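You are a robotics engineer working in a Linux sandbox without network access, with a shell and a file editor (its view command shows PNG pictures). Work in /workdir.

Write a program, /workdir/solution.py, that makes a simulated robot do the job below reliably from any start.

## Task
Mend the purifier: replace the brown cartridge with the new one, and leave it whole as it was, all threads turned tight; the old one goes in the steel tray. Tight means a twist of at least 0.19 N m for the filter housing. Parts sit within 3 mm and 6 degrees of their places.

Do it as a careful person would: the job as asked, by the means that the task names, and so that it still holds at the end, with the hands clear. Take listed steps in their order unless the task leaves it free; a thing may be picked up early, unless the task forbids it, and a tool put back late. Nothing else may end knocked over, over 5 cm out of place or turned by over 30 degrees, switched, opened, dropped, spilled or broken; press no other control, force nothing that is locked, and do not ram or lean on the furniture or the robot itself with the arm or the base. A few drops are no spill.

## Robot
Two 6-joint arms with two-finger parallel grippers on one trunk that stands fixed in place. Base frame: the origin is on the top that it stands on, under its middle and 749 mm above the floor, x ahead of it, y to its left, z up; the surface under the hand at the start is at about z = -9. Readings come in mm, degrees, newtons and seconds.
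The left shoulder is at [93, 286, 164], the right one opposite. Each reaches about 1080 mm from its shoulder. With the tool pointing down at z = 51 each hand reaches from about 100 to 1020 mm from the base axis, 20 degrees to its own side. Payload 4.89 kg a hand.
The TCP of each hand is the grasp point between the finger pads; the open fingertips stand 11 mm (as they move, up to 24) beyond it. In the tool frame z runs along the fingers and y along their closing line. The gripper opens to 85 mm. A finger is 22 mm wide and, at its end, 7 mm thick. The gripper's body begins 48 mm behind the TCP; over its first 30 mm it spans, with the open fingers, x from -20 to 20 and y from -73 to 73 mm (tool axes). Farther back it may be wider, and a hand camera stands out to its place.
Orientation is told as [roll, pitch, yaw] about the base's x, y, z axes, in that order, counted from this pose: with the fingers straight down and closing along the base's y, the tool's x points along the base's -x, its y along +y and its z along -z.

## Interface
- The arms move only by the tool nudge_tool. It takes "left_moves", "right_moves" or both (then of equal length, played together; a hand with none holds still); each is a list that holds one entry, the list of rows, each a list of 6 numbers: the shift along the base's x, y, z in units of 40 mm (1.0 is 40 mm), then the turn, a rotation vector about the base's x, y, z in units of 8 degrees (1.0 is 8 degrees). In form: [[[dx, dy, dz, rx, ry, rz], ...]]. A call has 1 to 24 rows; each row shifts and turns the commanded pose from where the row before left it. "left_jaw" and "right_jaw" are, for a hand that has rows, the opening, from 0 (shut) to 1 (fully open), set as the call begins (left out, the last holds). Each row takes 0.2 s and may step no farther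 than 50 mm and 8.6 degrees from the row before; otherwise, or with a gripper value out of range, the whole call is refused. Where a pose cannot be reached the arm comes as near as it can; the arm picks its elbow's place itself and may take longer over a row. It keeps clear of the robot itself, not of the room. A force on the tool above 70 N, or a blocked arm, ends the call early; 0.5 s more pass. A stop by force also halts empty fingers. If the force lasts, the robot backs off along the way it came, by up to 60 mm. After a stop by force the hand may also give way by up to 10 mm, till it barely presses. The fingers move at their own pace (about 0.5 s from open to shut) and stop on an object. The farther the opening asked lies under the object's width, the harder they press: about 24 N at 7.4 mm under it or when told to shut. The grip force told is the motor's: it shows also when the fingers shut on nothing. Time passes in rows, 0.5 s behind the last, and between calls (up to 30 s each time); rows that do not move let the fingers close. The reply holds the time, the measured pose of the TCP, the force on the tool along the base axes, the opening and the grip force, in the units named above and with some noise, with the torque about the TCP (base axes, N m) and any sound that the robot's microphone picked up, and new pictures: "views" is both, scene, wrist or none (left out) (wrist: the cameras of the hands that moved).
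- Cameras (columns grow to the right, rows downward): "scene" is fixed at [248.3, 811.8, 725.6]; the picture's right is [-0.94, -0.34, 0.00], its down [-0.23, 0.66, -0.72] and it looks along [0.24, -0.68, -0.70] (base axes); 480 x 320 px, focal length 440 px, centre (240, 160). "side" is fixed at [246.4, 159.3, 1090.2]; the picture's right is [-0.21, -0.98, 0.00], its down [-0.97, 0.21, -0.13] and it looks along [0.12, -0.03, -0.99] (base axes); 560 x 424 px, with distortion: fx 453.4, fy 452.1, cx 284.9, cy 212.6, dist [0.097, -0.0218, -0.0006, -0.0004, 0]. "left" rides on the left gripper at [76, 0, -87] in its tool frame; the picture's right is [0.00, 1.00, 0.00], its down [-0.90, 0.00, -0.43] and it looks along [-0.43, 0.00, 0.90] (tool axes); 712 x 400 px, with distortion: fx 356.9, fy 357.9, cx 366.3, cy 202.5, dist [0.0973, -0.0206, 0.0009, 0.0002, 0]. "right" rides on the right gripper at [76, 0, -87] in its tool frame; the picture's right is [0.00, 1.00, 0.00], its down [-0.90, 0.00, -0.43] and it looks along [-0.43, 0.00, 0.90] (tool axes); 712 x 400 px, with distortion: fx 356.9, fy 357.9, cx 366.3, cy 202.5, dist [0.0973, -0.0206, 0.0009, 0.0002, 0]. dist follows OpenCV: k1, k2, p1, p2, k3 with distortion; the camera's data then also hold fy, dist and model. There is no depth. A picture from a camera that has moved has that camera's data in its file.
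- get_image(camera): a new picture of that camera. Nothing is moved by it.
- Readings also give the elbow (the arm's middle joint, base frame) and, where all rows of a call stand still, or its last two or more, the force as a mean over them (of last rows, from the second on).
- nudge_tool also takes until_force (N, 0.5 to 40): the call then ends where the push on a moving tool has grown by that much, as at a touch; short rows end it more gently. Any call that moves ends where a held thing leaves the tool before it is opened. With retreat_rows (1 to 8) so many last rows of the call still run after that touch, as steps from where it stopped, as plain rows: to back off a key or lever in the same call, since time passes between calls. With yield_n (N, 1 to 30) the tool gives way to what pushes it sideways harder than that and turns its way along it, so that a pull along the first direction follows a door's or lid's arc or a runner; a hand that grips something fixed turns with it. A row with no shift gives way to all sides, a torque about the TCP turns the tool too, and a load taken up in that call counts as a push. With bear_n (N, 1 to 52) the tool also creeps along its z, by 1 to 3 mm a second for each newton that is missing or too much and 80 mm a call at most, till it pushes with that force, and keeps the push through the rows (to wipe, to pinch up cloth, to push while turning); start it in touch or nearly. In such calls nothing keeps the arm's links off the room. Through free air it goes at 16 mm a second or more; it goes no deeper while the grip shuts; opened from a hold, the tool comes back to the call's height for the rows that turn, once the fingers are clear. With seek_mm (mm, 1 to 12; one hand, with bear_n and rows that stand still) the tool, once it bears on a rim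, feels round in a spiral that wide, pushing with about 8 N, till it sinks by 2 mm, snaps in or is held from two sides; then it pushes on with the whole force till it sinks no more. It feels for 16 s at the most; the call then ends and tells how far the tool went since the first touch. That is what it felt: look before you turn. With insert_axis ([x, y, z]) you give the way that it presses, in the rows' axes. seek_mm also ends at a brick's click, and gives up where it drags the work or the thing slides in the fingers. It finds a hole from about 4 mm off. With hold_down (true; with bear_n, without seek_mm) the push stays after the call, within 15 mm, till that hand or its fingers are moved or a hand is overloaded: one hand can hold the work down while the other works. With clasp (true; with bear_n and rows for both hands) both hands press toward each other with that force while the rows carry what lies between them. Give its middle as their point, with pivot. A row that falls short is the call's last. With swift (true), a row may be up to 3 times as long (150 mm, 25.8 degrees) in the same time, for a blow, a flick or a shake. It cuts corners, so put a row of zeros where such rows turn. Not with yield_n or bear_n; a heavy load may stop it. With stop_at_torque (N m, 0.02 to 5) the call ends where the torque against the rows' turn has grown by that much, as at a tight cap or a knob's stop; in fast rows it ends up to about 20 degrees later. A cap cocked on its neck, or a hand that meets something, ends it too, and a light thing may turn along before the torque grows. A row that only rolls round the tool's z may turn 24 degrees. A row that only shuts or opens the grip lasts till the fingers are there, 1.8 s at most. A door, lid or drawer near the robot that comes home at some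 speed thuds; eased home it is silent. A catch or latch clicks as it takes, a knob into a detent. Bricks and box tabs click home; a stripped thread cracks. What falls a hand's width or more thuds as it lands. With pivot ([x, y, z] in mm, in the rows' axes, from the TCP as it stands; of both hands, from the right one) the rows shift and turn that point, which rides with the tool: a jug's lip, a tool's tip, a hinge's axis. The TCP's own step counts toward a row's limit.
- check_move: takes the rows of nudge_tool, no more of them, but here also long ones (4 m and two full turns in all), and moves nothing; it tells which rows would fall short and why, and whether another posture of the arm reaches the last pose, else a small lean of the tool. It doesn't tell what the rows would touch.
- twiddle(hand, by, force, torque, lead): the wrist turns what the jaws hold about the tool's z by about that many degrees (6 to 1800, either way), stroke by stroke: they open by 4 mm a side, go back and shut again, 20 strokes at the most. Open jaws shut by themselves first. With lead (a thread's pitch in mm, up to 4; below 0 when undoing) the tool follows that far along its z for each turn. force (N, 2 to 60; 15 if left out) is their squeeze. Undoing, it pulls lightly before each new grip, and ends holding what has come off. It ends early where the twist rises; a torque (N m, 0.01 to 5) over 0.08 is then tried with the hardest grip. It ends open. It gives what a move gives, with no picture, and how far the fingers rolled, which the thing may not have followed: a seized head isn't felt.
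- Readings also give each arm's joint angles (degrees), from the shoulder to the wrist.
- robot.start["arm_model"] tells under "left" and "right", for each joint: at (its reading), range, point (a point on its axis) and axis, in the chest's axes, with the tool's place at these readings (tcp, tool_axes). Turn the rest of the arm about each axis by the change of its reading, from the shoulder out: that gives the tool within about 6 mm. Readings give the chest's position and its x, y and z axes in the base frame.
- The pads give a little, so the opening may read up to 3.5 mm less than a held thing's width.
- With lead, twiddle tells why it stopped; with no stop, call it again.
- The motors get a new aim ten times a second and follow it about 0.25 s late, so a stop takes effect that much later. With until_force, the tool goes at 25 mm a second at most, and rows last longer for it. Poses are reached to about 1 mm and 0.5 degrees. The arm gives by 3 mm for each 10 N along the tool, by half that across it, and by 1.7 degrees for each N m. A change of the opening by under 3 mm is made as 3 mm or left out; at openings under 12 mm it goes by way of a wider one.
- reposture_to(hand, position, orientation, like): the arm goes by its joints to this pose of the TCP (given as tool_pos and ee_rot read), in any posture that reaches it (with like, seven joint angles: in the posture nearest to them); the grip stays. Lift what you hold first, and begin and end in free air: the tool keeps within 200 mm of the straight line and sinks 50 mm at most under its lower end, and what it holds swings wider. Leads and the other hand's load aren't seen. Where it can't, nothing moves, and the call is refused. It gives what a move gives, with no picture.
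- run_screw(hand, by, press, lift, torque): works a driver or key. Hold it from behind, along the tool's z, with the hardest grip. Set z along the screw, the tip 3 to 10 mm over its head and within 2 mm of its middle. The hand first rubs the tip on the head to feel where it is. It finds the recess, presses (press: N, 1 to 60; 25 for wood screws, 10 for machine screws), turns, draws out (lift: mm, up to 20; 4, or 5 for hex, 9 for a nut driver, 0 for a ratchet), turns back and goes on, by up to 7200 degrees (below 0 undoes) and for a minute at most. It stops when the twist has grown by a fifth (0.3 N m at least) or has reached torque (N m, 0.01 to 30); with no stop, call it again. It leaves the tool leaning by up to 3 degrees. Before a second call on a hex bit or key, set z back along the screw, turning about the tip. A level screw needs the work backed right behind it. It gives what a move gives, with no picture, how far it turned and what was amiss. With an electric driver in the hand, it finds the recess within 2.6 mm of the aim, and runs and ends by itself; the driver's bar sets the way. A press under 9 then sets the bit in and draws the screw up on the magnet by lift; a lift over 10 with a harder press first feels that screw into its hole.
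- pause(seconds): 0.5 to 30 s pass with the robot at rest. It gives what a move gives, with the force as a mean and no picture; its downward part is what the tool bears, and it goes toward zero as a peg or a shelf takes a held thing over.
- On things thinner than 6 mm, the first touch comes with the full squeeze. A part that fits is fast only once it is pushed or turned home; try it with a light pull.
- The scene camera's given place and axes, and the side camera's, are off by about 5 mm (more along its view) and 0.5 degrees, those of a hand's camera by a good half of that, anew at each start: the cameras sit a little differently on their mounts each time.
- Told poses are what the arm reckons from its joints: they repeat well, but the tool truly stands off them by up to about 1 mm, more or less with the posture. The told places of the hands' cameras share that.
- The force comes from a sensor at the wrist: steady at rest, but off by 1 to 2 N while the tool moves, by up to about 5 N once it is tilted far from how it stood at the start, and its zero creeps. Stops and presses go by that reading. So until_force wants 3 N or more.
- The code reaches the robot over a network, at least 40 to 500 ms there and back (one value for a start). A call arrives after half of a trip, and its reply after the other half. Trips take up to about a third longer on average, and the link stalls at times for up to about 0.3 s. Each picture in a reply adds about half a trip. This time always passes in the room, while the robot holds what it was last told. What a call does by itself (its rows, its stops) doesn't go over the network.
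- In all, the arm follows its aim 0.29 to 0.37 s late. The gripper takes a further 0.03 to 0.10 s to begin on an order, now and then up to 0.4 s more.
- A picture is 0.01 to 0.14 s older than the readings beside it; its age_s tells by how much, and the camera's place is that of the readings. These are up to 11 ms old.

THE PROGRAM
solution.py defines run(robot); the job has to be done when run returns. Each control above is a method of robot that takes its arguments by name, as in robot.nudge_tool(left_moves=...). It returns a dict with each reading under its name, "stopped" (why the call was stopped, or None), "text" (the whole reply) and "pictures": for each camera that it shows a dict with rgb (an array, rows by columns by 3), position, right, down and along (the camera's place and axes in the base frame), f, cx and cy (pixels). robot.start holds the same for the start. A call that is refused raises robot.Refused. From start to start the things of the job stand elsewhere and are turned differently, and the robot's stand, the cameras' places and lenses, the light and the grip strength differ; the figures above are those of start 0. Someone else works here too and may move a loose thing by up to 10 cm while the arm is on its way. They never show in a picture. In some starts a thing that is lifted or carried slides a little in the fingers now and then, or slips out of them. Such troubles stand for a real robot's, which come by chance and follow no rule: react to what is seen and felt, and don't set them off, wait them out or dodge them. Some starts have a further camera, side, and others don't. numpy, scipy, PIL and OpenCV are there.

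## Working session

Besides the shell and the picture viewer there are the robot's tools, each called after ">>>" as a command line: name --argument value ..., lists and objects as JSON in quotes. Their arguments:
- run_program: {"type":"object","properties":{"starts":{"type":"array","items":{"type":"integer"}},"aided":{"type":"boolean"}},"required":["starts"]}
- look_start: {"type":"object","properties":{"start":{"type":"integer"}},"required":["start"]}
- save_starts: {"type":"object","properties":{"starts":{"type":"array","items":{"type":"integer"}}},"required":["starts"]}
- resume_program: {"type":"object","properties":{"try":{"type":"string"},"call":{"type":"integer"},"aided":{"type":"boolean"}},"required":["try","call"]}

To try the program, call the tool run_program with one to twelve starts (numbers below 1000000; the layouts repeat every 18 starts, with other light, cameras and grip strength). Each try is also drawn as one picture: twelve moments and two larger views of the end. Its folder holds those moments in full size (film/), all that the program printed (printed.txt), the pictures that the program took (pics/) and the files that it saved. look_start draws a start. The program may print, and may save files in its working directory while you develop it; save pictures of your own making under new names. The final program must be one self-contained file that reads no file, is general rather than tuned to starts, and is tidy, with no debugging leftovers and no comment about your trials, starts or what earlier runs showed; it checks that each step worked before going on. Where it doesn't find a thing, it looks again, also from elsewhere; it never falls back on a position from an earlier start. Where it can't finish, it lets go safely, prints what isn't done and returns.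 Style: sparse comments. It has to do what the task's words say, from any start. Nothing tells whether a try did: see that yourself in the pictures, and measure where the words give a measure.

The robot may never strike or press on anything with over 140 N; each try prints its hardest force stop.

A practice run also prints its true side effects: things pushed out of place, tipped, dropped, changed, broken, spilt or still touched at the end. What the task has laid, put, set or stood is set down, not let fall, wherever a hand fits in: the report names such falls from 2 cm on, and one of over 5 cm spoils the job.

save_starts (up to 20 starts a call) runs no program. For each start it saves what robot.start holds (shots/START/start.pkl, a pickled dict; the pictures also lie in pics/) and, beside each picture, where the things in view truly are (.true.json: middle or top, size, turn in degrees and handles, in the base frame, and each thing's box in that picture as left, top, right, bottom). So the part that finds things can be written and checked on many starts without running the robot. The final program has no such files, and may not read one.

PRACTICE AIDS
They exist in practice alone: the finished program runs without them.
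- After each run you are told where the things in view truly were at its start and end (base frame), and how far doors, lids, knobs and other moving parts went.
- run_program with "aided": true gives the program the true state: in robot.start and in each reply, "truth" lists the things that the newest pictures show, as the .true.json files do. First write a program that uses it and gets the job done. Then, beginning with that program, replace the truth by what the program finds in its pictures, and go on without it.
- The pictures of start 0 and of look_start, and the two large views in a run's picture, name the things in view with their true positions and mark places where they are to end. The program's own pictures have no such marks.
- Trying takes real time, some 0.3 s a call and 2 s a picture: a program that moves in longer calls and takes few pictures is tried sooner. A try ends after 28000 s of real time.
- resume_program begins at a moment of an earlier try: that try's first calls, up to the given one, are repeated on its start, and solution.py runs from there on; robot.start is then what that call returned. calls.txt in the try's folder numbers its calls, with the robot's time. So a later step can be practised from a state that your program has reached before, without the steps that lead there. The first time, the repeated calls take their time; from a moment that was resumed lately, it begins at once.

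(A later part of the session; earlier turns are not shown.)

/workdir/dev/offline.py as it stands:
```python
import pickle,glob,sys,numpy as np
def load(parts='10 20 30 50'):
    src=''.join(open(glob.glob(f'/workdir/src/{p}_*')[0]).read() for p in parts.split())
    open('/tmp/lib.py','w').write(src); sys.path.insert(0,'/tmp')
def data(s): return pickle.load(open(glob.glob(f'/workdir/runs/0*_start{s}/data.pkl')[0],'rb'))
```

>>> run_program --starts '[205,43,509,514,516,518,504,506,510,512,521]' --aided true

```text
start 205: the program ran to its end; ended at 1252 s after 516 calls; force stops 0; side effects: none; picture: runs/033_start205/film.png
truly, at the start (base frame, mm): purifier base middle [251.0, 51.0, 87.0], turned -69.0 degrees; new cartridge middle [225.0, 406.0, 48.0], turned -11.0 degrees; carbon block middle [258.0, 33.0, 79.0], turned -69.0 degrees; guard cage middle [224.0, 121.0, 83.0], turned -69.0 degrees; guard cage middle [258.0, 33.0, 83.0], turned -69.0 degrees; locking bar middle [241.0, 77.0, 158.0], turned -69.0 degrees; filter housing middle [224.0, 121.0, 92.0], turned -69.0 degrees; filter housing middle [258.0, 33.0, 92.0], turned -69.0 degrees; brown cartridge middle [224.0, 121.0, 79.0], turned -69.0 degrees; scrap top [256.0, -213.0, -2.0], turned -42.0 degrees; purifier leaflet middle [492.0, 202.0, 127.0], turned -76.0 degrees
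truly, at the end (base frame, mm): purifier base middle [251.0, 52.0, 87.0], turned -69.0 degrees; new cartridge middle [224.0, 122.0, 79.0], turned 99.0 degrees; carbon block middle [258.0, 33.0, 79.0], turned -69.0 degrees; guard cage middle [223.0, 122.0, 83.0], turned -78.0 degrees; guard cage middle [258.0, 33.0, 83.0], turned -69.0 degrees; locking bar middle [189.0, -32.0, 10.0], turned -79.0 degrees; filter housing middle [224.0, 122.0, 92.0], turned -43.0 degrees; filter housing middle [258.0, 33.0, 92.0], turned -69.0 degrees; brown cartridge middle [271.0, -199.0, 40.0], turned 14.0 degrees; scrap top [256.0, -213.0, -2.0], turned -42.0 degrees; purifier leaflet middle [492.0, 202.0, 127.0], turned -76.0 degrees
Trying to put the brown cartridge in the tray: the left hand was stopped: dropped
Trying to put the locking bar back: the left hand was stopped: dropped
Trying to put the locking bar back: the bar leaves no room for a hand
Trying to put the locking bar back: the bar leaves no room for a hand
Trying to put the locking bar back: the bar leaves no room for a hand
Trying to put the locking bar back: the bar leaves no room for a hand
Trying to put the locking bar back: the bar leaves no room for a hand
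Trying to put the locking bar back: the bar leaves no room for a hand
Trying to put the locking bar back: the bar leaves no room for a hand
Trying to put the locking bar back: the bar leaves no room for a hand
Trying to put the locking bar back: the bar leaves no room for a hand
Not done: put the locking bar back, take the hands away

start 43: the program ran to its end; ended at 1595 s after 574 calls; force stops 0; side effects: none; picture: runs/033_start43/film.png
truly, at the start (base frame, mm): purifier base middle [251.0, 51.0, 84.0], turned -69.0 degrees; new cartridge middle [176.0, 473.0, 10.0], turned 28.0 degrees; carbon block middle [258.0, 33.0, 77.0], turned -69.0 degrees; guard cage middle [224.0, 121.0, 81.0], turned -69.0 degrees; guard cage middle [258.0, 33.0, 81.0], turned -69.0 degrees; locking bar middle [241.0, 77.0, 155.0], turned -69.0 degrees; filter housing middle [224.0, 121.0, 90.0], turned -69.0 degrees; filter housing middle [258.0, 33.0, 90.0], turned -69.0 degrees; brown cartridge middle [224.0, 121.0, 77.0], turned -69.0 degrees; scrap top [256.0, -213.0, -4.0], turned -42.0 degrees; purifier leaflet middle [492.0, 202.0, 124.0], turned -76.0 degrees
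truly, at the end (base frame, mm): purifier base middle [251.0, 52.0, 84.0], turned -69.0 degrees; new cartridge middle [225.0, 122.0, 77.0], turned 130.0 degrees; carbon block middle [258.0, 33.0, 77.0], turned -69.0 degrees; guard cage middle [225.0, 122.0, 81.0], turned -70.0 degrees; guard cage middle [258.0, 33.0, 81.0], turned -69.0 degrees; locking bar middle [290.0, 78.0, 39.0], turned -67.0 degrees; filter housing middle [224.0, 122.0, 90.0], turned 143.0 degrees; filter housing middle [258.0, 33.0, 90.0], turned -69.0 degrees; brown cartridge middle [271.0, -199.0, 37.0], turned -151.0 degrees; scrap top [256.0, -213.0, -4.0], turned -42.0 degrees; purifier leaflet middle [492.0, 202.0, 124.0], turned -76.0 degrees
Trying to take the locking bar off: the left hand was stopped: dropped
Trying to unscrew the housing: the left hand was stopped: dropped
Trying to screw the housing tight: the housing is not where it was
Trying to screw the housing tight: the housing did not meet the ground where it should
Trying to screw the housing tight: the housing did not meet the ground where it should
Trying to screw the housing tight: the housing did not meet the ground where it should
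Trying to put the locking bar back: the bar leaves no room for a hand
Trying to put the locking bar back: the bar leaves no room for a hand
Trying to put the locking bar back: the bar leaves no room for a hand
Trying to put the locking bar back: the bar leaves no room for a hand
Trying to put the locking bar back: the bar leaves no room for a hand
Trying to put the locking bar back: the bar leaves no room for a hand
Trying to put the locking bar back: the bar leaves no room for a hand
Trying to put the locking bar back: the bar leaves no room for a hand
Trying to put the locking bar back: the bar leaves no room for a hand
Trying to put the locking bar back: the bar leaves no room for a hand
Not done: put the locking bar back, take the hands away

start 509: the program ran to its end; ended at 847 s after 362 calls; force stops 0; side effects: none; picture: runs/033_start509/film.png
truly, at the start (base frame, mm): purifier base middle [254.0, 82.0, 92.0], turned -89.0 degrees; new cartridge middle [358.0, 315.0, 53.0], turned 160.0 degrees; carbon block middle [254.0, 62.0, 85.0], turned -89.0 degrees; guard cage middle [252.0, 157.0, 89.0], turned -89.0 degrees; guard cage middle [254.0, 62.0, 89.0], turned -89.0 degrees; locking bar middle [253.0, 109.0, 163.0], turned -89.0 degrees; filter housing middle [252.0, 157.0, 98.0], turned -89.0 degrees; filter housing middle [254.0, 62.0, 98.0], turned -89.0 degrees; brown cartridge middle [252.0, 157.0, 85.0], turned -89.0 degrees; scrap top [217.0, -210.0, 4.0], turned -74.0 degrees; purifier leaflet middle [543.0, 48.0, 132.0], turned -114.0 degrees; peg stand middle [388.0, 351.0, 13.0], turned -86.0 degrees
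truly, at the end (base frame, mm): purifier base middle [253.0, 84.0, 92.0], turned -89.0 degrees; new cartridge middle [251.0, 158.0, 85.0], turned 14.0 degrees; carbon block middle [253.0, 63.0, 85.0], turned -89.0 degrees; guard cage middle [251.0, 158.0, 89.0], turned 166.0 degrees; guard cage middle [253.0, 63.0, 89.0], turned -89.0 degrees; locking bar middle [252.0, 111.0, 163.0], turned -90.0 degrees; filter housing middle [251.0, 159.0, 98.0], turned -70.0 degrees; filter housing middle [253.0, 64.0, 98.0], turned -89.0 degrees; brown cartridge middle [229.0, -175.0, 45.0], turned -149.0 degrees; scrap top [217.0, -210.0, 4.0], turned -74.0 degrees; peg stand middle [389.0, 355.0, 13.0], turned -86.0 degrees
Trying to take the cage off: the left hand was stopped: dropped
Trying to put the new cartridge in: the left hand was stopped: dropped
Trying to put the cage back: the cage is not where it was
The cartridge is replaced and the purifier is closed.

start 514: the program ran to its end; ended at 666 s after 285 calls; force stops 1, the hardest at 70 N; side effects: none; picture: runs/033_start514/film.png
truly, at the start (base frame, mm): purifier base middle [318.0, 95.0, 88.0], turned -74.0 degrees; new cartridge middle [354.0, 390.0, 49.0], turned -123.0 degrees; carbon block middle [324.0, 76.0, 81.0], turned -74.0 degrees; guard cage middle [297.0, 167.0, 85.0], turned -74.0 degrees; guard cage middle [324.0, 76.0, 85.0], turned -74.0 degrees; locking bar middle [311.0, 122.0, 159.0], turned -74.0 degrees; filter housing middle [297.0, 167.0, 94.0], turned -74.0 degrees; filter housing middle [324.0, 76.0, 94.0], turned -74.0 degrees; brown cartridge middle [297.0, 167.0, 81.0], turned -74.0 degrees; scrap top [387.0, -152.0, 0.0], turned -81.0 degrees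; steel tray middle [387.0, -152.0, 16.0], turned -81.0 degrees; purifier leaflet middle [591.0, 186.0, 128.0], turned -88.0 degrees; peg stand middle [312.0, 423.0, 9.0], turned -82.0 degrees
truly, at the end (base frame, mm): purifier base middle [318.0, 95.0, 88.0], turned -74.0 degrees; new cartridge middle [297.0, 168.0, 81.0], turned -138.0 degrees; carbon block middle [323.0, 76.0, 81.0], turned -74.0 degrees; guard cage middle [297.0, 167.0, 85.0], turned 121.0 degrees; guard cage middle [323.0, 76.0, 85.0], turned -74.0 degrees; locking bar middle [216.0, 125.0, 12.0], turned -56.0 degrees; filter housing middle [297.0, 167.0, 94.0], turned -53.0 degrees; filter housing middle [323.0, 76.0, 94.0], turned -74.0 degrees; brown cartridge middle [387.0, -153.0, 41.0], turned -61.0 degrees; scrap top [387.0, -152.0, 0.0], turned -81.0 degrees; purifier leaflet middle [591.0, 186.0, 128.0], turned -88.0 degrees; peg stand middle [312.0, 423.0, 9.0], turned -82.0 degrees
Trying to take the locking bar off: the left hand was stopped: dropped
Trying to take the cage off: the left hand was stopped: dropped
Trying to put the locking bar back: the left hand has no free way to [215. 124. 102.]
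Trying to put the locking bar back: the left hand has no free way to [215. 124. 102.]
Trying to put the locking bar back: the left hand has no free way to [215. 124. 102.]
Trying to put the locking bar back: the left hand has no free way to [215. 124. 102.]
Trying to put the locking bar back: the left hand has no free way to [215. 124. 102.]
Trying to put the locking bar back: the left hand has no free way to [215. 124. 102.]
Trying to put the locking bar back: the left hand has no free way to [215. 124. 102.]
Trying to put the locking bar back: the left hand has no free way to [215. 124. 102.]
Trying to put the locking bar back: the left hand has no free way to [215. 124. 102.]
Trying to put the locking bar back: the left hand has no free way to [215. 124. 102.]
Not done: put the locking bar back, take the hands away

start 516: the program ran to its end; ended at 1355 s after 552 calls; force stops 0; side effects: none; picture: runs/033_start516/film.png
truly, at the start (base frame, mm): purifier base middle [277.0, 112.0, 91.0], turned -81.0 degrees; new cartridge middle [381.0, 368.0, 52.0], turned -162.0 degrees; carbon block middle [281.0, 92.0, 83.0], turned -81.0 degrees; guard cage middle [265.0, 186.0, 87.0], turned -81.0 degrees; guard cage middle [281.0, 92.0, 87.0], turned -81.0 degrees; locking bar middle [273.0, 139.0, 162.0], turned -81.0 degrees; filter housing middle [265.0, 186.0, 97.0], turned -81.0 degrees; filter housing middle [281.0, 92.0, 97.0], turned -81.0 degrees; brown cartridge middle [265.0, 186.0, 83.0], turned -81.0 degrees; scrap top [362.0, -151.0, 2.0], turned -73.0 degrees; purifier leaflet middle [587.0, 67.0, 131.0], turned -84.0 degrees; peg stand middle [360.0, 328.0, 11.0], turned -99.0 degrees; steel tray middle [362.0, -151.0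, 18.0], turned -73.0 degrees
truly, at the end (base frame, mm): purifier base middle [277.0, 113.0, 91.0], turned -81.0 degrees; new cartridge middle [265.0, 187.0, 83.0], turned 148.0 degrees; carbon block middle [280.0, 93.0, 83.0], turned -81.0 degrees; guard cage middle [436.0, 155.0, 21.0], turned -99.0 degrees; bore stopper middle [389.0, 163.0, 21.0], turned -103.0 degrees; guard cage middle [280.0, 93.0, 87.0], turned -81.0 degrees; locking bar middle [140.0, 109.0, 14.0], turned -60.0 degrees; filter housing middle [410.0, 108.0, 65.0], turned -40.0 degrees; filter housing middle [280.0, 93.0, 97.0], turned -81.0 degrees; brown cartridge middle [362.0, -152.0, 44.0], turned -90.0 degrees; scrap top [362.0, -151.0, 2.0], turned -73.0 degrees; peg stand middle [360.0, 328.0, 11.0], turned -99.0 degrees
Trying to put the brown cartridge in the tray: the left hand was stopped: dropped
Trying to put the cage back: the left hand was stopped: dropped
Trying to put the cage back: the cage had to be rolled into the open
Trying to put the cage back: the cage had to be rolled into the open
Trying to put the cage back: the cage had to be rolled into the open
Trying to put the cage back: the cage had to be rolled into the open
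Trying to put the cage back: the cage had to be rolled into the open
Trying to put the cage back: the cage had to be rolled into the open
Trying to put the cage back: the cage had to be rolled into the open
Trying to put the cage back: the cage had to be rolled into the open
Trying to put the cage back: the cage had to be rolled into the open
Not done: put the cage back, press the stopper home, screw the housing tight, put the locking bar back, take the hands away

start 518: the program ran to its end; ended at 865 s after 333 calls; force stops 0; side effects: none; picture: runs/033_start518/film.png
truly, at the start (base frame, mm): purifier base middle [311.0, 63.0, 88.0], turned -134.0 degrees; new cartridge middle [468.0, 353.0, 14.0], turned -126.0 degrees; carbon block middle [297.0, 49.0, 80.0], turned -134.0 degrees; guard cage middle [362.0, 117.0, 84.0], turned -134.0 degrees; guard cage middle [297.0, 49.0, 84.0], turned -134.0 degrees; locking bar middle [330.0, 83.0, 159.0], turned -134.0 degrees; filter housing middle [362.0, 117.0, 94.0], turned -134.0 degrees; filter housing middle [297.0, 49.0, 94.0], turned -134.0 degrees; brown cartridge middle [362.0, 117.0, 80.0], turned -134.0 degrees; scrap top [263.0, -206.0, -1.0], turned -103.0 degrees; purifier leaflet middle [552.0, 27.0, 128.0], turned -104.0 degrees; peg stand middle [348.0, 393.0, 8.0], turned -127.0 degrees
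truly, at the end (base frame, mm): purifier base middle [310.0, 63.0, 88.0], turned -133.0 degrees; new cartridge middle [362.0, 118.0, 80.0], turned 172.0 degrees; carbon block middle [296.0, 49.0, 80.0], turned -133.0 degrees; guard cage middle [362.0, 118.0, 84.0], turned -142.0 degrees; guard cage middle [296.0, 49.0, 84.0], turned -133.0 degrees; locking bar middle [329.0, 83.0, 159.0], turned -134.0 degrees; filter housing middle [362.0, 118.0, 94.0], turned -110.0 degrees; filter housing middle [297.0, 49.0, 94.0], turned -133.0 degrees; brown cartridge middle [264.0, -206.0, 41.0], turned -151.0 degrees; scrap top [263.0, -206.0, -1.0], turned -103.0 degrees; peg stand middle [348.0, 393.0, 8.0], turned -127.0 degrees
Trying to unscrew the housing: the left hand was stopped: dropped
Trying to screw the housing tight: the housing is not where it was
Trying to put the locking bar back: the left hand was stopped: dropped
The cartridge is replaced and the purifier is closed.

start 504: the program ran to its end; ended at 735 s after 311 calls; force stops 0; side effects: none; picture: runs/033_start504/film.png
truly, at the start (base frame, mm): purifier base middle [337.0, 112.0, 88.0], turned -135.0 degrees; new cartridge middle [382.0, 400.0, 49.0], turned 5.0 degrees; carbon block middle [322.0, 98.0, 81.0], turned -135.0 degrees; guard cage middle [390.0, 165.0, 85.0], turned -135.0 degrees; guard cage middle [322.0, 98.0, 85.0], turned -135.0 degrees; locking bar middle [356.0, 131.0, 159.0], turned -135.0 degrees; filter housing middle [390.0, 165.0, 94.0], turned -135.0 degrees; filter housing middle [322.0, 98.0, 94.0], turned -135.0 degrees; brown cartridge middle [390.0, 165.0, 81.0], turned -135.0 degrees; scrap top [281.0, -192.0, 0.0], turned -83.0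 degrees; purifier leaflet middle [586.0, 60.0, 128.0], turned -103.0 degrees; steel tray middle [281.0, -192.0, 16.0], turned -83.0 degrees; peg stand middle [398.0, 379.0, 9.0], turned -130.0 degrees
truly, at the end (base frame, mm): purifier base middle [336.0, 112.0, 88.0], turned -135.0 degrees; new cartridge middle [390.0, 165.0, 81.0], turned -128.0 degrees; carbon block middle [322.0, 98.0, 81.0], turned -135.0 degrees; guard cage middle [391.0, 165.0, 85.0], turned -135.0 degrees; guard cage middle [322.0, 98.0, 85.0], turned -135.0 degrees; locking bar middle [356.0, 131.0, 159.0], turned -135.0 degrees; filter housing middle [390.0, 165.0, 94.0], turned -154.0 degrees; filter housing middle [322.0, 98.0, 94.0], turned -135.0 degrees; brown cartridge middle [280.0, -192.0, 41.0], turned -44.0 degrees; scrap top [281.0, -192.0, 0.0], turned -83.0 degrees; peg stand middle [398.0, 379.0, 9.0], turned -130.0 degrees
Trying to unscrew the housing: the left hand was stopped: dropped
Trying to put the brown cartridge in the tray: the left hand was stopped: stopped in row 5 (left hand): the held thing left the tool; the commanded pose is now the measured one
Trying to put the brown cartridge in the tray: the old does not come free
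The cartridge is replaced and the purifier is closed.

start 506: the program ran to its end; ended at 854 s after 352 calls; force stops 0; side effects: none; picture: runs/033_start506/film.png
truly, at the start (base frame, mm): purifier base middle [271.0, 115.0, 92.0], turned -55.0 degrees; new cartridge middle [371.0, 389.0, 52.0], turned 109.0 degrees; carbon block middle [282.0, 98.0, 84.0], turned -55.0 degrees; guard cage middle [227.0, 176.0, 88.0], turned -55.0 degrees; guard cage middle [282.0, 98.0, 88.0], turned -55.0 degrees; locking bar middle [255.0, 137.0, 162.0], turned -55.0 degrees; filter housing middle [227.0, 176.0, 97.0], turned -55.0 degrees; filter housing middle [282.0, 98.0, 97.0], turned -55.0 degrees; brown cartridge middle [227.0, 176.0, 84.0], turned -55.0 degrees; scrap top [347.0, -154.0, 3.0], turned -66.0 degrees; purifier leaflet middle [571.0, 52.0, 131.0], turned -95.0 degrees; steel tray middle [347.0, -154.0, 19.0], turned -66.0 degrees
truly, at the end (base frame, mm): purifier base middle [270.0, 115.0, 92.0], turned -55.0 degrees; new cartridge middle [227.0, 176.0, 84.0], turned 52.0 degrees; carbon block middle [282.0, 98.0, 84.0], turned -55.0 degrees; guard cage middle [228.0, 176.0, 88.0], turned -55.0 degrees; guard cage middle [282.0, 98.0, 88.0], turned -55.0 degrees; locking bar middle [254.0, 138.0, 162.0], turned -55.0 degrees; filter housing middle [227.0, 176.0, 97.0], turned -97.0 degrees; filter housing middle [282.0, 98.0, 97.0], turned -55.0 degrees; scrap top [347.0, -154.0, 3.0], turned -66.0 degrees; peg stand middle [336.0, 398.0, 12.0], turned -76.0 degrees
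Trying to screw the housing tight: the housing is not in the fingers
Trying to screw the housing tight: the housing is not in the fingers
Trying to put the locking bar back: the left hand was stopped: dropped
The cartridge is replaced and the purifier is closed.

start 510: the program ran to its end; ended at 821 s after 315 calls; force stops 0; side effects: none; picture: runs/033_start510/film.png
truly, at the start (base frame, mm): purifier base middle [271.0, 19.0, 90.0], turned -102.0 degrees; new cartridge middle [198.0, 248.0, 15.0], turned 131.0 degrees; carbon block middle [267.0, 0.0, 82.0], turned -102.0 degrees; guard cage middle [288.0, 92.0, 86.0], turned -102.0 degrees; guard cage middle [267.0, 0.0, 86.0], turned -102.0 degrees; locking bar middle [277.0, 46.0, 161.0], turned -102.0 degrees; filter housing middle [288.0, 92.0, 95.0], turned -102.0 degrees; filter housing middle [267.0, 0.0, 95.0], turned -102.0 degrees; brown cartridge middle [288.0, 92.0, 82.0], turned -102.0 degrees; scrap top [174.0, -256.0, 1.0], turned -118.0 degrees; purifier leaflet middle [480.0, -138.0, 130.0], turned -87.0 degrees; peg stand middle [309.0, 315.0, 10.0], turned -112.0 degrees
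truly, at the end (base frame, mm): purifier base middle [272.0, 20.0, 90.0], turned -102.0 degrees; new cartridge middle [288.0, 94.0, 82.0], turned -86.0 degrees; carbon block middle [268.0, 0.0, 82.0], turned -102.0 degrees; guard cage middle [287.0, 93.0, 86.0], turned 155.0 degrees; guard cage middle [268.0, 0.0, 86.0], turned -102.0 degrees; locking bar middle [278.0, 48.0, 161.0], turned -102.0 degrees; filter housing middle [288.0, 93.0, 95.0], turned -77.0 degrees; filter housing middle [268.0, 1.0, 95.0], turned -102.0 degrees; brown cartridge middle [209.0, -239.0, 43.0], turned -55.0 degrees; scrap top [174.0, -256.0, 1.0], turned -118.0 degrees; purifier leaflet middle [480.0, -138.0, 130.0], turned -87.0 degrees; peg stand middle [309.0, 315.0, 10.0], turned -112.0 degrees
Trying to take the locking bar off: the left hand was stopped: dropped
Trying to put the cage back: the left hand was stopped: dropped
The cartridge is replaced and the purifier is closed.

start 512: the program ran to its end; ended at 977 s after 359 calls; force stops 0; side effects: none; picture: runs/033_start512/film.png
truly, at the start (base frame, mm): purifier base middle [347.0, 151.0, 92.0], turned -139.0 degrees; new cartridge middle [534.0, 291.0, 18.0], turned -108.0 degrees; carbon block middle [332.0, 138.0, 84.0], turned -139.0 degrees; guard cage middle [404.0, 200.0, 88.0], turned -139.0 degrees; guard cage middle [332.0, 138.0, 88.0], turned -139.0 degrees; locking bar middle [368.0, 169.0, 163.0], turned -139.0 degrees; filter housing middle [404.0, 200.0, 97.0], turned -139.0 degrees; filter housing middle [332.0, 138.0, 97.0], turned -139.0 degrees; brown cartridge middle [404.0, 200.0, 84.0], turned -139.0 degrees; scrap top [250.0, -223.0, 3.0], turned -69.0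 degrees; purifier leaflet middle [558.0, -8.0, 132.0], turned -106.0 degrees; peg stand middle [449.0, 346.0, 12.0], turned -109.0 degrees; steel tray middle [250.0, -223.0, 19.0], turned -69.0 degrees
truly, at the end (base frame, mm): purifier base middle [347.0, 151.0, 92.0], turned -139.0 degrees; new cartridge middle [404.0, 200.0, 84.0], turned 12.0 degrees; carbon block middle [332.0, 138.0, 84.0], turned -139.0 degrees; guard cage middle [405.0, 200.0, 88.0], turned -121.0 degrees; guard cage middle [332.0, 138.0, 88.0], turned -139.0 degrees; locking bar middle [368.0, 169.0, 163.0], turned -139.0 degrees; filter housing middle [404.0, 200.0, 97.0], turned 3.0 degrees; filter housing middle [332.0, 138.0, 97.0], turned -139.0 degrees; brown cartridge middle [270.0, -216.0, 45.0], turned -176.0 degrees; scrap top [250.0, -223.0, 3.0], turned -69.0 degrees; peg stand middle [449.0, 346.0, 12.0], turned -109.0 degrees
Trying to put the new cartridge in: the left hand was stopped: dropped
Trying to screw the housing tight: the left hand was stopped: dropped
The cartridge is replaced and the purifier is closed.

start 521: the program ran to its end; ended at 897 s after 315 calls; force stops 0; side effects: none; picture: runs/033_start521/film.png
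truly, at the start (base frame, mm): purifier base middle [264.0, 209.0, 90.0], turned -80.0 degrees; new cartridge middle [215.0, 534.0, 15.0], turned -125.0 degrees; carbon block middle [268.0, 190.0, 82.0], turned -80.0 degrees; guard cage middle [252.0, 283.0, 86.0], turned -80.0 degrees; guard cage middle [268.0, 190.0, 86.0], turned -80.0 degrees; locking bar middle [260.0, 236.0, 161.0], turned -80.0 degrees; filter housing middle [252.0, 283.0, 95.0], turned -80.0 degrees; filter housing middle [268.0, 190.0, 95.0], turned -80.0 degrees; brown cartridge middle [252.0, 283.0, 82.0], turned -80.0 degrees; scrap top [286.0, -119.0, 1.0], turned -119.0 degrees; peg stand middle [321.0, 447.0, 10.0], turned -88.0 degrees; purifier leaflet middle [586.0, 74.0, 130.0], turned -81.0 degrees; steel tray middle [286.0, -119.0, 17.0], turned -119.0 degrees
truly, at the end (base frame, mm): purifier base middle [264.0, 210.0, 90.0], turned -80.0 degrees; new cartridge middle [252.0, 284.0, 82.0], turned 176.0 degrees; carbon block middle [268.0, 191.0, 82.0], turned -80.0 degrees; guard cage middle [252.0, 284.0, 86.0], turned 92.0 degrees; guard cage middle [268.0, 190.0, 86.0], turned -80.0 degrees; locking bar middle [260.0, 237.0, 161.0], turned -80.0 degrees; filter housing middle [251.0, 284.0, 95.0], turned -86.0 degrees; filter housing middle [268.0, 191.0, 95.0], turned -80.0 degrees; brown cartridge middle [286.0, -120.0, 43.0], turned -61.0 degrees; scrap top [286.0, -119.0, 1.0], turned -119.0 degrees; peg stand middle [321.0, 447.0, 10.0], turned -88.0 degrees
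Trying to unscrew the housing: the left hand was stopped: None
Trying to take the cage off: the left hand was stopped: dropped
Trying to put the locking bar back: the bar is not where it was
The cartridge is replaced and the purifier is closed.
```

```bash
cd /workdir && cut -c1-220 runs/033_start514/log.txt | grep -v "twist\|stroke" | head -120
```

```text
   0.0 STEP find the things
  14.5  mount left 0.77 [-1.   1.2  1.8] 3
  14.5  mount right 0.72 [ 0.8 -0.   3.5] 2
  14.5  search purifier 0.87 [296.9 168.1  -2.5] tilt 0 err [-0.3  1.1  2.5]  34s
  14.5  search leaflet 0.81 [493.3 183.    1.4] tilt 60   10s
  61.5  calibrate [ 0.2 -1.1 -1.3] [297.  167.   -3.8] err [-0.8 -0.6  1.2] 
  61.5  search stand 0.70 [311.4 422.4  -3.7] tilt 0 err [-0.6 -0.6  0.3]  1s
  61.5  search tray 0.86 [ 386.2 -152.8   -3.7] tilt 0 err [-0.8 -0.8  0.3]  12s
  61.5  search new 0.92 [354.5 390.2   8.2] tilt 0 err [0.5 0.2 0.7]  11s
  61.5 STEP stand the new cartridge up
  61.5 STEP take the locking bar off
  96.9  confirm v9 l bar 0.86 [0.1 0.1 0. ] err [-0.5 -0.6  1.7] 
 102.1  confirm v10 l bar 0.84 [-0.2  0.2  0.1] err [-0.7 -0.3  1.7] 
 104.1   close bar 14.0 42.0 [-0.2  0.2  0.2] 
 107.9 DROP ('bar off', 'bar', 11) [220.8 115.  259.4]
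 109.0   TEXT heard: thud
 110.1  set_down l bar [170.  120.   -3.8] tilt 0 FAIL
 110.1 PRINT Trying to take the locking bar off: the left hand was stopped: dropped
 128.3  search bar 0.84 [215.1 123.9  -3.5] tilt 0 err [-0.9 -1.1  0.5]  41s
 128.3 STEP unscrew the housing
 164.1  confirm v16 l housing 0.78 [ 0.2  0.5 -0. ] err [0.  0.4 0.5] 
 169.4  confirm v17 l housing 0.76 [ 0.2 -0.5 -0. ] err [ 0.2 -0.1  0.4] 
 171.4   close housing 56.0 41.4 [1.9 2.7 1.6] 
 176.7   close housing 55.6 41.7 [-0.3 -0.2  0.2] 
 181.7   touch unscrew [ 0.1 -0.  -4.2] [-0.6 -0.3 -0.9] True
 189.1   close housing 55.6 41.8 [-0.7  0.2 -0.1] 
 193.9   touch unscrew [-0.  -0.  -4.4] [ 0.4 -0.4 -1.2] True
 201.3   close housing 56.0 41.5 [ 0.3 -0.2  0.2] 
 206.4   touch unscrew [-0.1 -0.  -4.6] [-0.7 -0.3 -1.4] True
 213.7   close housing 54.9 42.1 [ 1.1  1.8 -0.4] 
 236.1  held v18 housing 0.79 [  0.5  -0.3 112.1] [-0.6  0.1] open 54.9 err [0.  0.1 0.9] 1.2s
 243.5   touch set_down [-0.   0.4 12.1] [0.  0.1 0.3] True
 246.9  confirm v19 l housing 0.81 [-0.1  0.8  0. ] err [-1.1 -0.2  0.7] 
 246.9  set_down l housing [150.   50.   -3.8] tilt 0 
 246.9 STEP draw the stopper
 252.5  confirm v20 l cage 0.72 [ 0.6  1.5 -0.2] err [0.5 1.4 0.1] 
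 258.0   close cage 44.8 41.1 [-0.8 -0.3  1.2] 
 266.6  confirm v21 r cage 0.81 [-1.6 -0.8 -0.1] err [-0.1 -0.4  0. ] 
 272.1   close stopper 14.7 42.0 [-0.5 -0.9  1.5] 
 289.9 STEP take the cage off
 294.7  confirm v22 l cage 0.80 [ 0.2 -0.1 -0. ] err [ 0.1 -0.6 -0. ] 
 300.0  confirm v23 l cage 0.81 [-0.3 -0.   0.1] err [-0.2 -0.6  0. ] 
 302.0   close cage 46.5 41.5 [ 0.  -0.2  0.7] 
 308.3 DROP ('cage off', 'cage', 24) [356.2 207.6 261.8]
 309.3   TEXT heard: thud
 310.4  set_down l cage [410.  260.   -3.8] tilt 0 FAIL
 310.4 PRINT Trying to take the cage off: the left hand was stopped: dropped
 325.9  search cage 0.58 [386.7 374.   19.2] tilt 90 err [ 0.1 -0.6  1.2]  34s
 325.9 STEP put the brown cartridge in the tray
 361.9  confirm v29 l old 0.85 [-0.1  0.2 -0.1] err [ 0.  -0.4 -0.2] 
 367.2  confirm v30 l old 0.85 [ 0.4 -0.4 -0.1] err [ 0.5 -0.8 -0.4] 
 369.3   close old 38.1 41.4 [-0.1 -0.1  0.8] 
 376.4  held v31 old 0.78 [ 0.5 -0.2 77.5] [-1.2  0.1] open 38.1 err [ 0.1 -1.1 -1. ] 0.8s
 376.4  confirm v31 l tray 0.68 [ 0.1  0.2 -0.1] err [-0.9 -0.9  0.2] 
 384.5   touch set_down [ 0.4  0.1 11.6] [0.1 0.  0.1] True
 387.9  confirm v32 l old 0.83 [0.4 0.  0. ] err [-0.5 -0.1 -0.2] 
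 387.9  set_down l old [ 386.  -153.1   -0.7] tilt 0 
 387.9 STEP put the new cartridge in
 393.6  confirm v33 l new 0.86 [-0.4  0.3  0. ] err [-0.   0.4  0.7] 
 399.0  confirm v34 l new 0.80 [-0.5  0.1 -0.1] err [-0.5  0.6  0.6] 
 401.0   close new 37.4 41.7 [-0.3  0.1  0.4] 
 406.0  held v35 new 0.65 [-3.   0.  76.5] [ 1.9 -0.2] open 37.4 err [-0.4 -0.2 -0.6] 0.9s
 406.0  confirm v35 l purifier 0.79 [-0.6  1.   0. ] err [-0.7  0.8  1.3] 
 413.0   touch insert [ 0.5 -0.4  5.5] [ 0.3 -0.6  0.4] True
 416.4  confirm v36 l new 0.73 [-0.6 -0.2 -0. ] err [-0.2 -0.3  0.2] 
 416.4 STEP put the cage back
 426.0  confirm v37 l cage 0.61 [-0.7 -0.5 -0.1] err [-0.6 -0.8  1.1] 
 431.3  confirm v38 l cage 0.66 [ 0.1  0.3 -0.2] err [-0.5 -0.6  0.9] 
 433.1   close cage 44.8 41.6 [ 0.1 -0.3  0.3] 
 442.6  held v39 cage 0.65 [53.1  0.2 13.2] [-57.3   0.1] open 44.8 err [ 0.4 -0.5 -0.1] 1.2s
 450.0   touch set_down [ 0.3  0.3 11.1] [-0.2 -0.5  0. ] True
 453.3  confirm v40 l cage 0.63 [ 0.5 -0.1 -0.2] err [-0.6 -1.1  1.1] 
 453.3  set_down l cage [410.  219.5  19.2] tilt 90 
 466.5  confirm v41 l cage 0.64 [-0.   1.1  0. ] err [-0.3  0.1  1.1] 
 471.8  confirm v42 l cage 0.49 [ 0.1 -0.3  0.1] err [-0.2 -0.2  1.2] 
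 473.8   close cage 44.8 42.0 [0.9 0.1 0.7] 
 486.4  held v43 cage 0.47 [38.2 -0.1 47.2] [-43.  -0.] open 44.8 err [0.3 1.1 0.9] 1.3s
 493.3   touch set_down [-0.2 -0.7 13.8] [ 1.2 -0.2  0.8] True
 496.6  confirm v44 l cage 0.65 [ 0.2 -5.2 -0.1] err [ 0.2 -0.2  0.7] 
 496.6  set_down l cage [410.  260.   -3.8] tilt 0 
 501.4  confirm v45 l cage 0.82 [-1.  -0.7 -0.1] err [-0.8 -0.9  0.5] 
 506.6  confirm v46 l cage 0.75 [ 0.4  0.1 -0.2] err [-0.4 -0.8  0.3] 
 508.8   close cage 44.8 42.0 [-0.2 -0.3  0.5] 
 517.4  held v47 cage 0.78 [ 0.  -0.2 79. ] [ 0.3 -0.2] open 44.8 err [-0.3  0.3  0.1] 1.4s
 517.4  confirm v47 l purifier 0.63 [ 0.2 -0.1 -0. ] err [-0.5  0.7  1.3] 
 532.5   touch insert [ 0.1 -0.3  5.7] [-0.1  0.2  0.9] True
 535.9  confirm v48 l cage 0.81 [ 0.4 -0.1 -0.1] err [-0.   0.6 -0. ] 
 535.9 STEP press the stopper home
 543.0   touch press_stopper [-0.2  0.4 12.5] [ 0.  -0.1  0.6] True
 547.0   touch press_stopper [ 0.8  0.3 19.4] [0.  0.  2.7] True
 548.0 STEP screw the housing tight
 550.8  confirm v49 l housing 0.81 [-0.2  0.5  0.1] err [-1.2 -0.4  0.7] 
 556.2  confirm v50 l housing 0.68 [ 1.  -0.4 -0.3] err [-0.1 -0.8  0.5] 
 558.2   close housing 54.9 42.4 [-0.6 -0.3  1.3] 
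 567.6  held v51 housing 0.82 [  1.1   0.7 111.1] [-0.4 -0.3] open 54.9 err [-0.  -0.3  1.4] 0.1s
 567.6  confirm v51 l purifier 0.73 [ 0.3 -0.7  0. ] err [-0.2 -0.1  1.3] 
 584.0   touch insert [ 0.   0.2 13.8] [-1.5 -0.1  0.9] True
 589.2   close housing 54.9 41.5 [-0.3 -0.8  0.7] 
 606.2   close housing 56.0 42.2 [-0.2 -0.1  0.2] 
 620.4   close housing 55.6 41.8 [0.6 0.7 0.8] 
 635.0   close housing 55.3 42.1 [-1.5 -2.1  1.4] 
 662.5  confirm v52 l housing 0.75 [-1.5 -0.2  0.1] err [-1.6 -0.2  0.6] 
 662.5 STEP put the locking bar back
 662.5 PRINT Trying to put the locking bar back: the left hand has no free way to [215. 124. 102.]
 662.5 PRINT Trying to put the locking bar back: the left hand has no free way to [215. 124. 102.]
 662.5 PRINT Trying to put the locking bar back: the left hand has no free way to [215. 124. 102.]
 662.5 PRINT Trying to put the locking bar back: the left hand has no free way to [215. 124. 102.]
 662.5 PRINT Trying to put the locking bar back: the left hand has no free way to [215. 124. 102.]
 662.5 PRINT Trying to put the locking bar back: the left hand has no free way to [215. 124. 102.]
 662.5 PRINT Trying to put the locking bar back: the left hand has no free way to [215. 124. 102.]
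 662.5 PRINT Trying to put the locking bar back: the left hand has no free way to [215. 124. 102.]
 662.5 PRINT Trying to put the locking bar back: the left hand has no free way to [215. 124. 102.]
 662.5 PRINT Trying to put the locking bar back: the left hand has no free way to [215. 124. 102.]
 666.0 PRINT Not done: put the locking bar back, take the hands away
```

View /workdir/runs/033_start514/film.png

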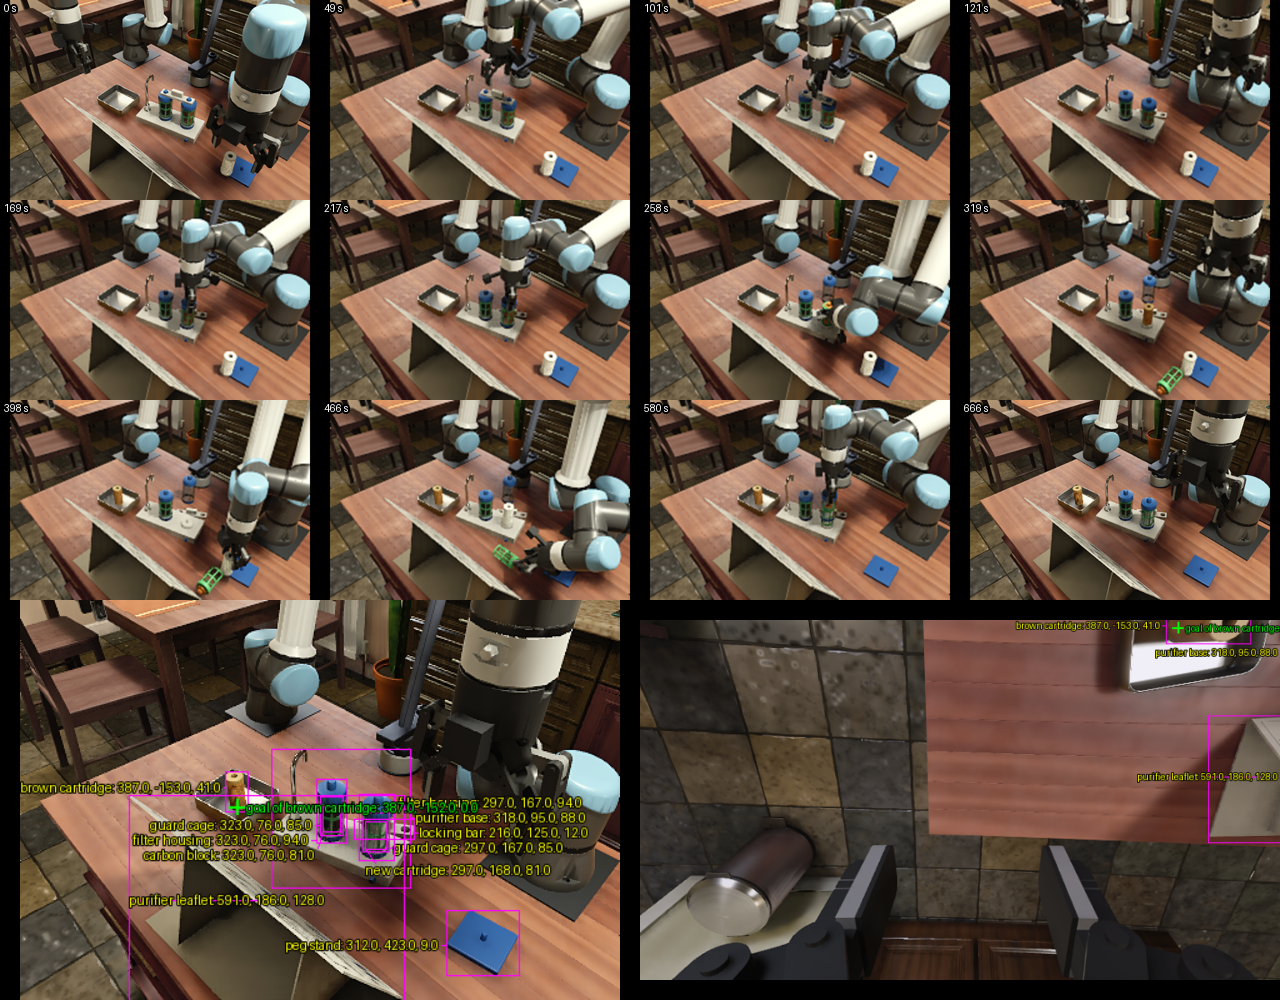

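```bash
cd /workdir && grep -n -i "force\|70 N" runs/033_start514/calls.txt | cut -c1-200 | grep -v until_force | head; grep -n "stroke\|twist" runs/033_start514/log.txt | cut -c1-200; ls runs/033_start514 | head -20; head -5 runs/033_start514/calls.txt | cut -c1-300
```

```text
25: 180.1   stroke [320.   0.] [297.3 167.  143. ] [-3.3 -2.2  0.2] -0.07
28: 192.5   stroke [320.   0.] [297.2 166.9 145. ] [ 0.4 -0.3  0.3] -0.04
31: 204.8   stroke [320.   0.] [297.1 166.9 147. ] [ 0.2 -0.2 -2.7] -0.06
34: 217.2   stroke [320.   0.] [297.  167.2 148.6] [-0.2  0.2 -1.1] -0.02
103: 599.4   stroke [320.   0.] [297.  166.9 146.4] [-2.3  0.1  6. ] 0.02
105: 614.0   stroke [320.   0.] [297.2 167.2 142.2] [-0.8  0.6  3.5] 0.03
107: 628.1   stroke [320.   0.] [297.  167.  140.7] [1.1 2.5 2.4] 0.03
109: 638.6   stroke [98.  1.] [295.9 166.9 140.6] [-0.6 -0.7  0.1] -0.13
110: 641.6   twist 0.14 [-0.1 -0.1 -0.5] 59.5
111: 644.7   twist 0.19 [ 0.1  0.  -0.1] 56.7
112: 647.7   twist 0.21 [-0.3 -0.1 -0.2] 53.4
113: 650.7   twist 0.25 [-0.1 -0.1 -0.1] 50.6
114: 653.7   twist 0.30 [-0.1 -0.2  0. ] 47.6
115: 656.9   twist 0.32 [-0.5 -0.2  0.2] 44.9
116: 659.1   twist 0.33 [-0.2 -0.1  0.1] 44.9
calls.txt
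film
film.png
log.txt
pics
printed.txt
solution.py
v001.pkl
v002.pkl
v003.pkl
v004.pkl
v005.pkl
v006.pkl
v007.pkl
v008.pkl
v009.pkl
v010.pkl
v011.pkl
v012.pkl
v013.pkl
1 2.1 s nudge_tool
2 2.9 s nudge_tool
3 4.7 s nudge_tool
4 5.5 s nudge_tool
5 7.7 s nudge_tool
```

```bash
cd /workdir && cat dev/rec.py dev/t_drop.py dev/t_fake.py dev/sub.py
```

```text
"helpers to replay the recorded views of a run"
import sys,glob,pickle,os,re
n='lib%d'%os.getpid(); open(f'/tmp/{n}.py','w').write(''.join(open(f).read() for f in sorted(glob.glob('/workdir/src/*.py')))); sys.path.insert(0,'/tmp')
exec(f'from {n} import *'); LIB=sys.modules[n]
from vis import draw,show
np.set_printoptions(precision=1,suppress=True,linewidth=220)
def rec(run,i):
    d=pickle.load(open(f'/workdir/runs/{run}/v%03d.pkl'%i,'rb')); p=dict(d['pic']); p['rgb']=cv2.imdecode(p['rgb'],1)
    v=View(p,Pose(**d['mount']),d['robot']); v.d=d; return v
def nviews(run): return len(glob.glob(f'/workdir/runs/{run}/v*.pkl'))
def surveys(run):
    "index lists of the surveys"
    out=[];last=-5
    for i in range(1,nviews(run)+1):
        d=pickle.load(open(f'/workdir/runs/{run}/v%03d.pkl'%i,'rb'))
        if d['pose']['p'][2]>385:
            if i!=last+1 or (d['hand']=='left' and d['pose']['p'][0]>500): out.append([])
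            out[-1].append(i); last=i
    return out
class Rob:
    class Refused(Exception): pass
    def check_move(s,**k): return dict(text='')
def job_at(run,i):
    d=pickle.load(open(f'/workdir/runs/{run}/v%03d.pkl'%i,'rb')); r=Rob(); r.start=pickle.load(open('/workdir/shots/43/start.pkl','rb'))
    j=Job(r); j.things.update({k:Thing(k,Pose(**p)) for k,p in d['things'].items()}); j.rig.table=d['table']; j.eyes.lost=set(d['lost']); j.eyes.calibrated=True
    for h in j.rig.hands:
        h.aim=h.rest
    return j
import sys
src=open('t_fake.py').read(); exec(src[:src.index('for st in map')])
import functools; vis.scene=functools.cache(vis.scene)
class G: name=None; checks=0
t0=Hand.touch
def touch2(self,goal,step,force=4):
    f=sys._getframe(1).f_code.co_name
    if f=='roll_out':
        if step>2: g=self.rig.group(G.name)[0]; put(g,g[0].pose+(goal.p-self.aim.p)*[.5,.5,0])
        self.move(goal+(4*UP if step<2 else 0)); return step<2
    if f=='set_down' and step<2: self.move(goal+12*UP); return True
    self.move(goal); return False
Hand.touch=touch2
def reaches(s,grip,room):
    if room.route(s.aim,grip.back(HOVER)) is None: return False
    G.checks+=1; r=copy(room); r.shy=15; return r.gap(grip)>0
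Hand.reaches=reaches
for seed in range(*map(int,sys.argv[1:])):
    r=np.random.default_rng(seed); f=Fake(18+seed%18); j=Job(f); o=io.StringIO(); name=G.name=r.choice(['new','new','bar','housing','housing','cage','old'])
    k=dict(new=1,bar=2,housing=3,cage=5,old=6)[name]
    with contextlib.redirect_stdout(io.StringIO()):
        for s in j.steps()[:k]: j.attempt(*s)
        a=j.things[name].centre; j.attempt(*j.steps()[k]); b=j.things[name].centre
    if length(a-b)<1: b=j.rig.seat('new').p
    g,oth=j.rig.group(name); th=g[0]; O=Obstacles(oth); pts=np.vstack([np.r_[p.rim[::8]+z] for p in th.parts for z in p.heights[::3]]); pts=np.c_[pts,np.zeros(len(pts))]
    feet=np.array([[93,286,20,76],[93,-286,20,76],[0,0,20,60]])
    def free(P): w=placed(P,pts); return O.gaps(w).min()>0.3 and bead_gap(w,feet)>0
    while 1:
        p=a+(b-a)*r.uniform()**2+r.normal(0,45,3); P=level([*p[:2],j.rig.table],r.uniform(0,360))*th.tipped(TILTS[name][1])
        if free(P): break
    d=P.R[:,0]*r.choice([-1,1]); wall=''
    for _ in range(int(r.exponential(40))*(name!='bar')):
        if not free(P+d): wall='wall'; break
        P=P+d
    put(g,P); t=time.time(); j.eyes.survey=lambda sh: j.eyes.lost.clear(); j.eyes.lost=set(); G.checks=0; c=th.centre
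    with contextlib.redirect_stdout(o):
        ok=False
        for i in range(6):
            try: j.back_off(); j.stand_up(name); ok=True; break
            except Trouble as e:
                print('ROLL' if 'rolled' in str(e) else e)
                if 'rolled' not in str(e): break
    s=o.getvalue(); near=min(oth,key=lambda t:Obstacles([t]).gaps(placed(P,pts)).min())
    print(seed,name,'ok' if ok else 'FAIL','parks',s.count('PARK'),'rolls',s.count('ROLL'),'checks',G.checks,'%ds'%(time.time()-t),c[:2].round(),near.name,round(Obstacles([near]).gaps(placed(P,pts)).min()),'' if ok else s.split('\n')[-2][-40:],flush=True)
import sys,glob,time,io,contextlib,os
from offline import *
n='lib%d'%os.getpid(); open(f'/tmp/{n}.py','w').write(''.join(open(f).read() for f in sorted(glob.glob('/workdir/src/*.py')))); sys.path.insert(0,'/tmp')
exec(f'from {n} import *')
import vis
class Fake:
    class Refused(Exception): pass
    def __init__(s,st):
        d,s.th,s.vs=vis.scene(st); s.start=dict(d['start']); s.r=dict(s.start); s.arms={h:Arm(h,s.start) for h in('left','right')}; s.turned=0
    def check_move(s,**k): return dict(text="")
    def pause(s,seconds): return dict(s.r,left_wrist_torque=[0,0,.4],right_wrist_torque=[0,0,.4])
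    def nudge_tool(s,**k):
        r=dict(s.r); r['stopped']=None; r['text']=''
        for h in s.arms:
            if h+'_moves' not in k: continue
            P=Pose(r[h+'_tool_pos'],Rotation.from_euler('xyz',r[h+'_ee_rot'],degrees=True).as_matrix()@DOWN)
            q0=np.delete(r[h+'_joint angles'],2)
            for row in k[h+'_moves'][0]:
                assert length(row[:3])<=1.25
                P=Pose(P.p+np.array(row[:3])*40,turn(np.array(row[3:])*8)@P.R); r['clock']+=.2
                q=s.arms[h].joints(P); assert q is not None and np.abs(q-q0).max()<40,(q,q0); q0=q
                if k.get('stop_at_torque',1)<.5:
                    s.turned-=row[5]*8
                    if s.turned>1050: r['stopped']='t'; break
            r[h+'_tool_pos']=P.p; r[h+'_ee_rot']=Rotation.from_matrix(P.R@DOWN).as_euler('xyz',degrees=True); r[h+'_joint angles']=np.insert(q,2,0)
            if h+'_jaw' in k: r[h+'_opening']=k[h+'_jaw']*85
        r['clock']+=.8; s.r=r; return r
def touch(self,goal,step,force=4):
    f=sys._getframe(1).f_code.co_name
    if f=='set_down' and step<2: self.move(goal+12*UP); return True
    if f=='insert': self.move(goal+6*UP); return True
    if f=='press_stopper' and force>5: self.move(goal+20*UP); return True
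    self.move(goal); return False
Hand.touch=touch
def survey(s,shift):
    rig=s.rig; f=rig.robot; rig.left.go(tool((350,420,400),0,20)); rig.right.go(tool((350,-310,400),0,20)); rig.left.go(tool((350,130,400),0,20))
    for k,t in f.th.items(): s.things[k]=Thing(k,Pose(t.pose.p,t.pose.R))
    for k in ('cage','stopper'): s.things[k]=Thing(k,rig.seat(k))
    rig.table=s.things['purifier'].pose.p[2]; assert len(s.lost)==5,s.lost; s.lost=[]; s.ground(f.vs[:4])
Eyes.survey=survey; Eyes.confirm=lambda *a:None; Eyes.held=lambda *a:None
Worker.close=lambda s,h,n: h.jaw(PIECES[n].width)
old=Worker.set_down
def sd(s,h,n,p,*a): print('PARK',h.name[0],n,p.p[:2].round().astype(int)); old(s,h,n,p,*a)
Worker.set_down=sd
for st in map(int,sys.argv[1:]) if sys.argv[1:] else range(18,36):
    t=time.time(); f=Fake(st); o=io.StringIO()
    try:
        with contextlib.redirect_stdout(o): run(f)
    finally: print(st-18,round(f.r['clock']),round(time.time()-t,1),o.getvalue().replace('PARK','').replace('\n',' ').replace('The cartridge is replaced and the purifier is closed.','ok'),flush=True)
def sub(f,a,b):
    import glob; f=glob.glob('/workdir/src/%s_*'%f)[0]
    s=open(f).read(); assert s.count(a)==1,(f,a,s.count(a)); open(f,'w').write(s.replace(a,b))
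def between(f,a,b,new):
    import glob; f=glob.glob('/workdir/src/%s_*'%f)[0]; s=open(f).read(); assert s.count(a)==1,(a,s.count(a)); i=s.index(a); j=s.index(b,i); open(f,'w').write(s[:i]+new+s[j:])
```

```bash
cd /workdir && grep -v "nudge_tool$\|pause$\|check_move$" runs/033_start514/calls.txt | cut -c1-260; cut -c1-200 runs/033_start521/log.txt | grep -n -B6 -A6 "stopped: None"
```

```text
36- 233.0   close housing 56.0 32.5 [ 1.1 -5.   1.2] 
37- 236.9   stroke [320.   0.] [252.3 284.1 147.9] [ 1.4 -7.1  0.2] -0.02
38- 238.4   touch unscrew [ 0.4 -0.1 -5.6] [ 2.3 -3.1  0.5] True
39- 248.8   close housing 55.2 32.9 [ 1.1 -6.1  1.6] 
40- 252.8   stroke [320.   0.] [250.5 285.5 151.5] [ 1.4 -3.2 -0.9] 0.0
41- 268.0  set_down l housing [140.   50.   -2.2] tilt 0 FAIL
42: 268.0 PRINT Trying to unscrew the housing: the left hand was stopped: None
43- 270.7  held v19 housing 0.82 [  2.5   0.2 112.8] [-0.8  0. ] open 55.2 err [-0.4 -1.5  1.9] 0.1s
44- 278.3   touch set_down [ 0.3  0.1 12.6] [-0.1  0.1  0.2] True
45- 283.0  confirm v20 l housing 0.80 [1.1 1.5 0.1] err [ 0.1 -0.5  0.4] 
46- 283.0  set_down l housing [140.   50.   -2.2] tilt 0 
47- 283.0 STEP draw the stopper
48- 294.9  confirm v21 l cage 0.69 [ 0.9  2.  -0.6] err [1.9 0.8 0.1] 
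```

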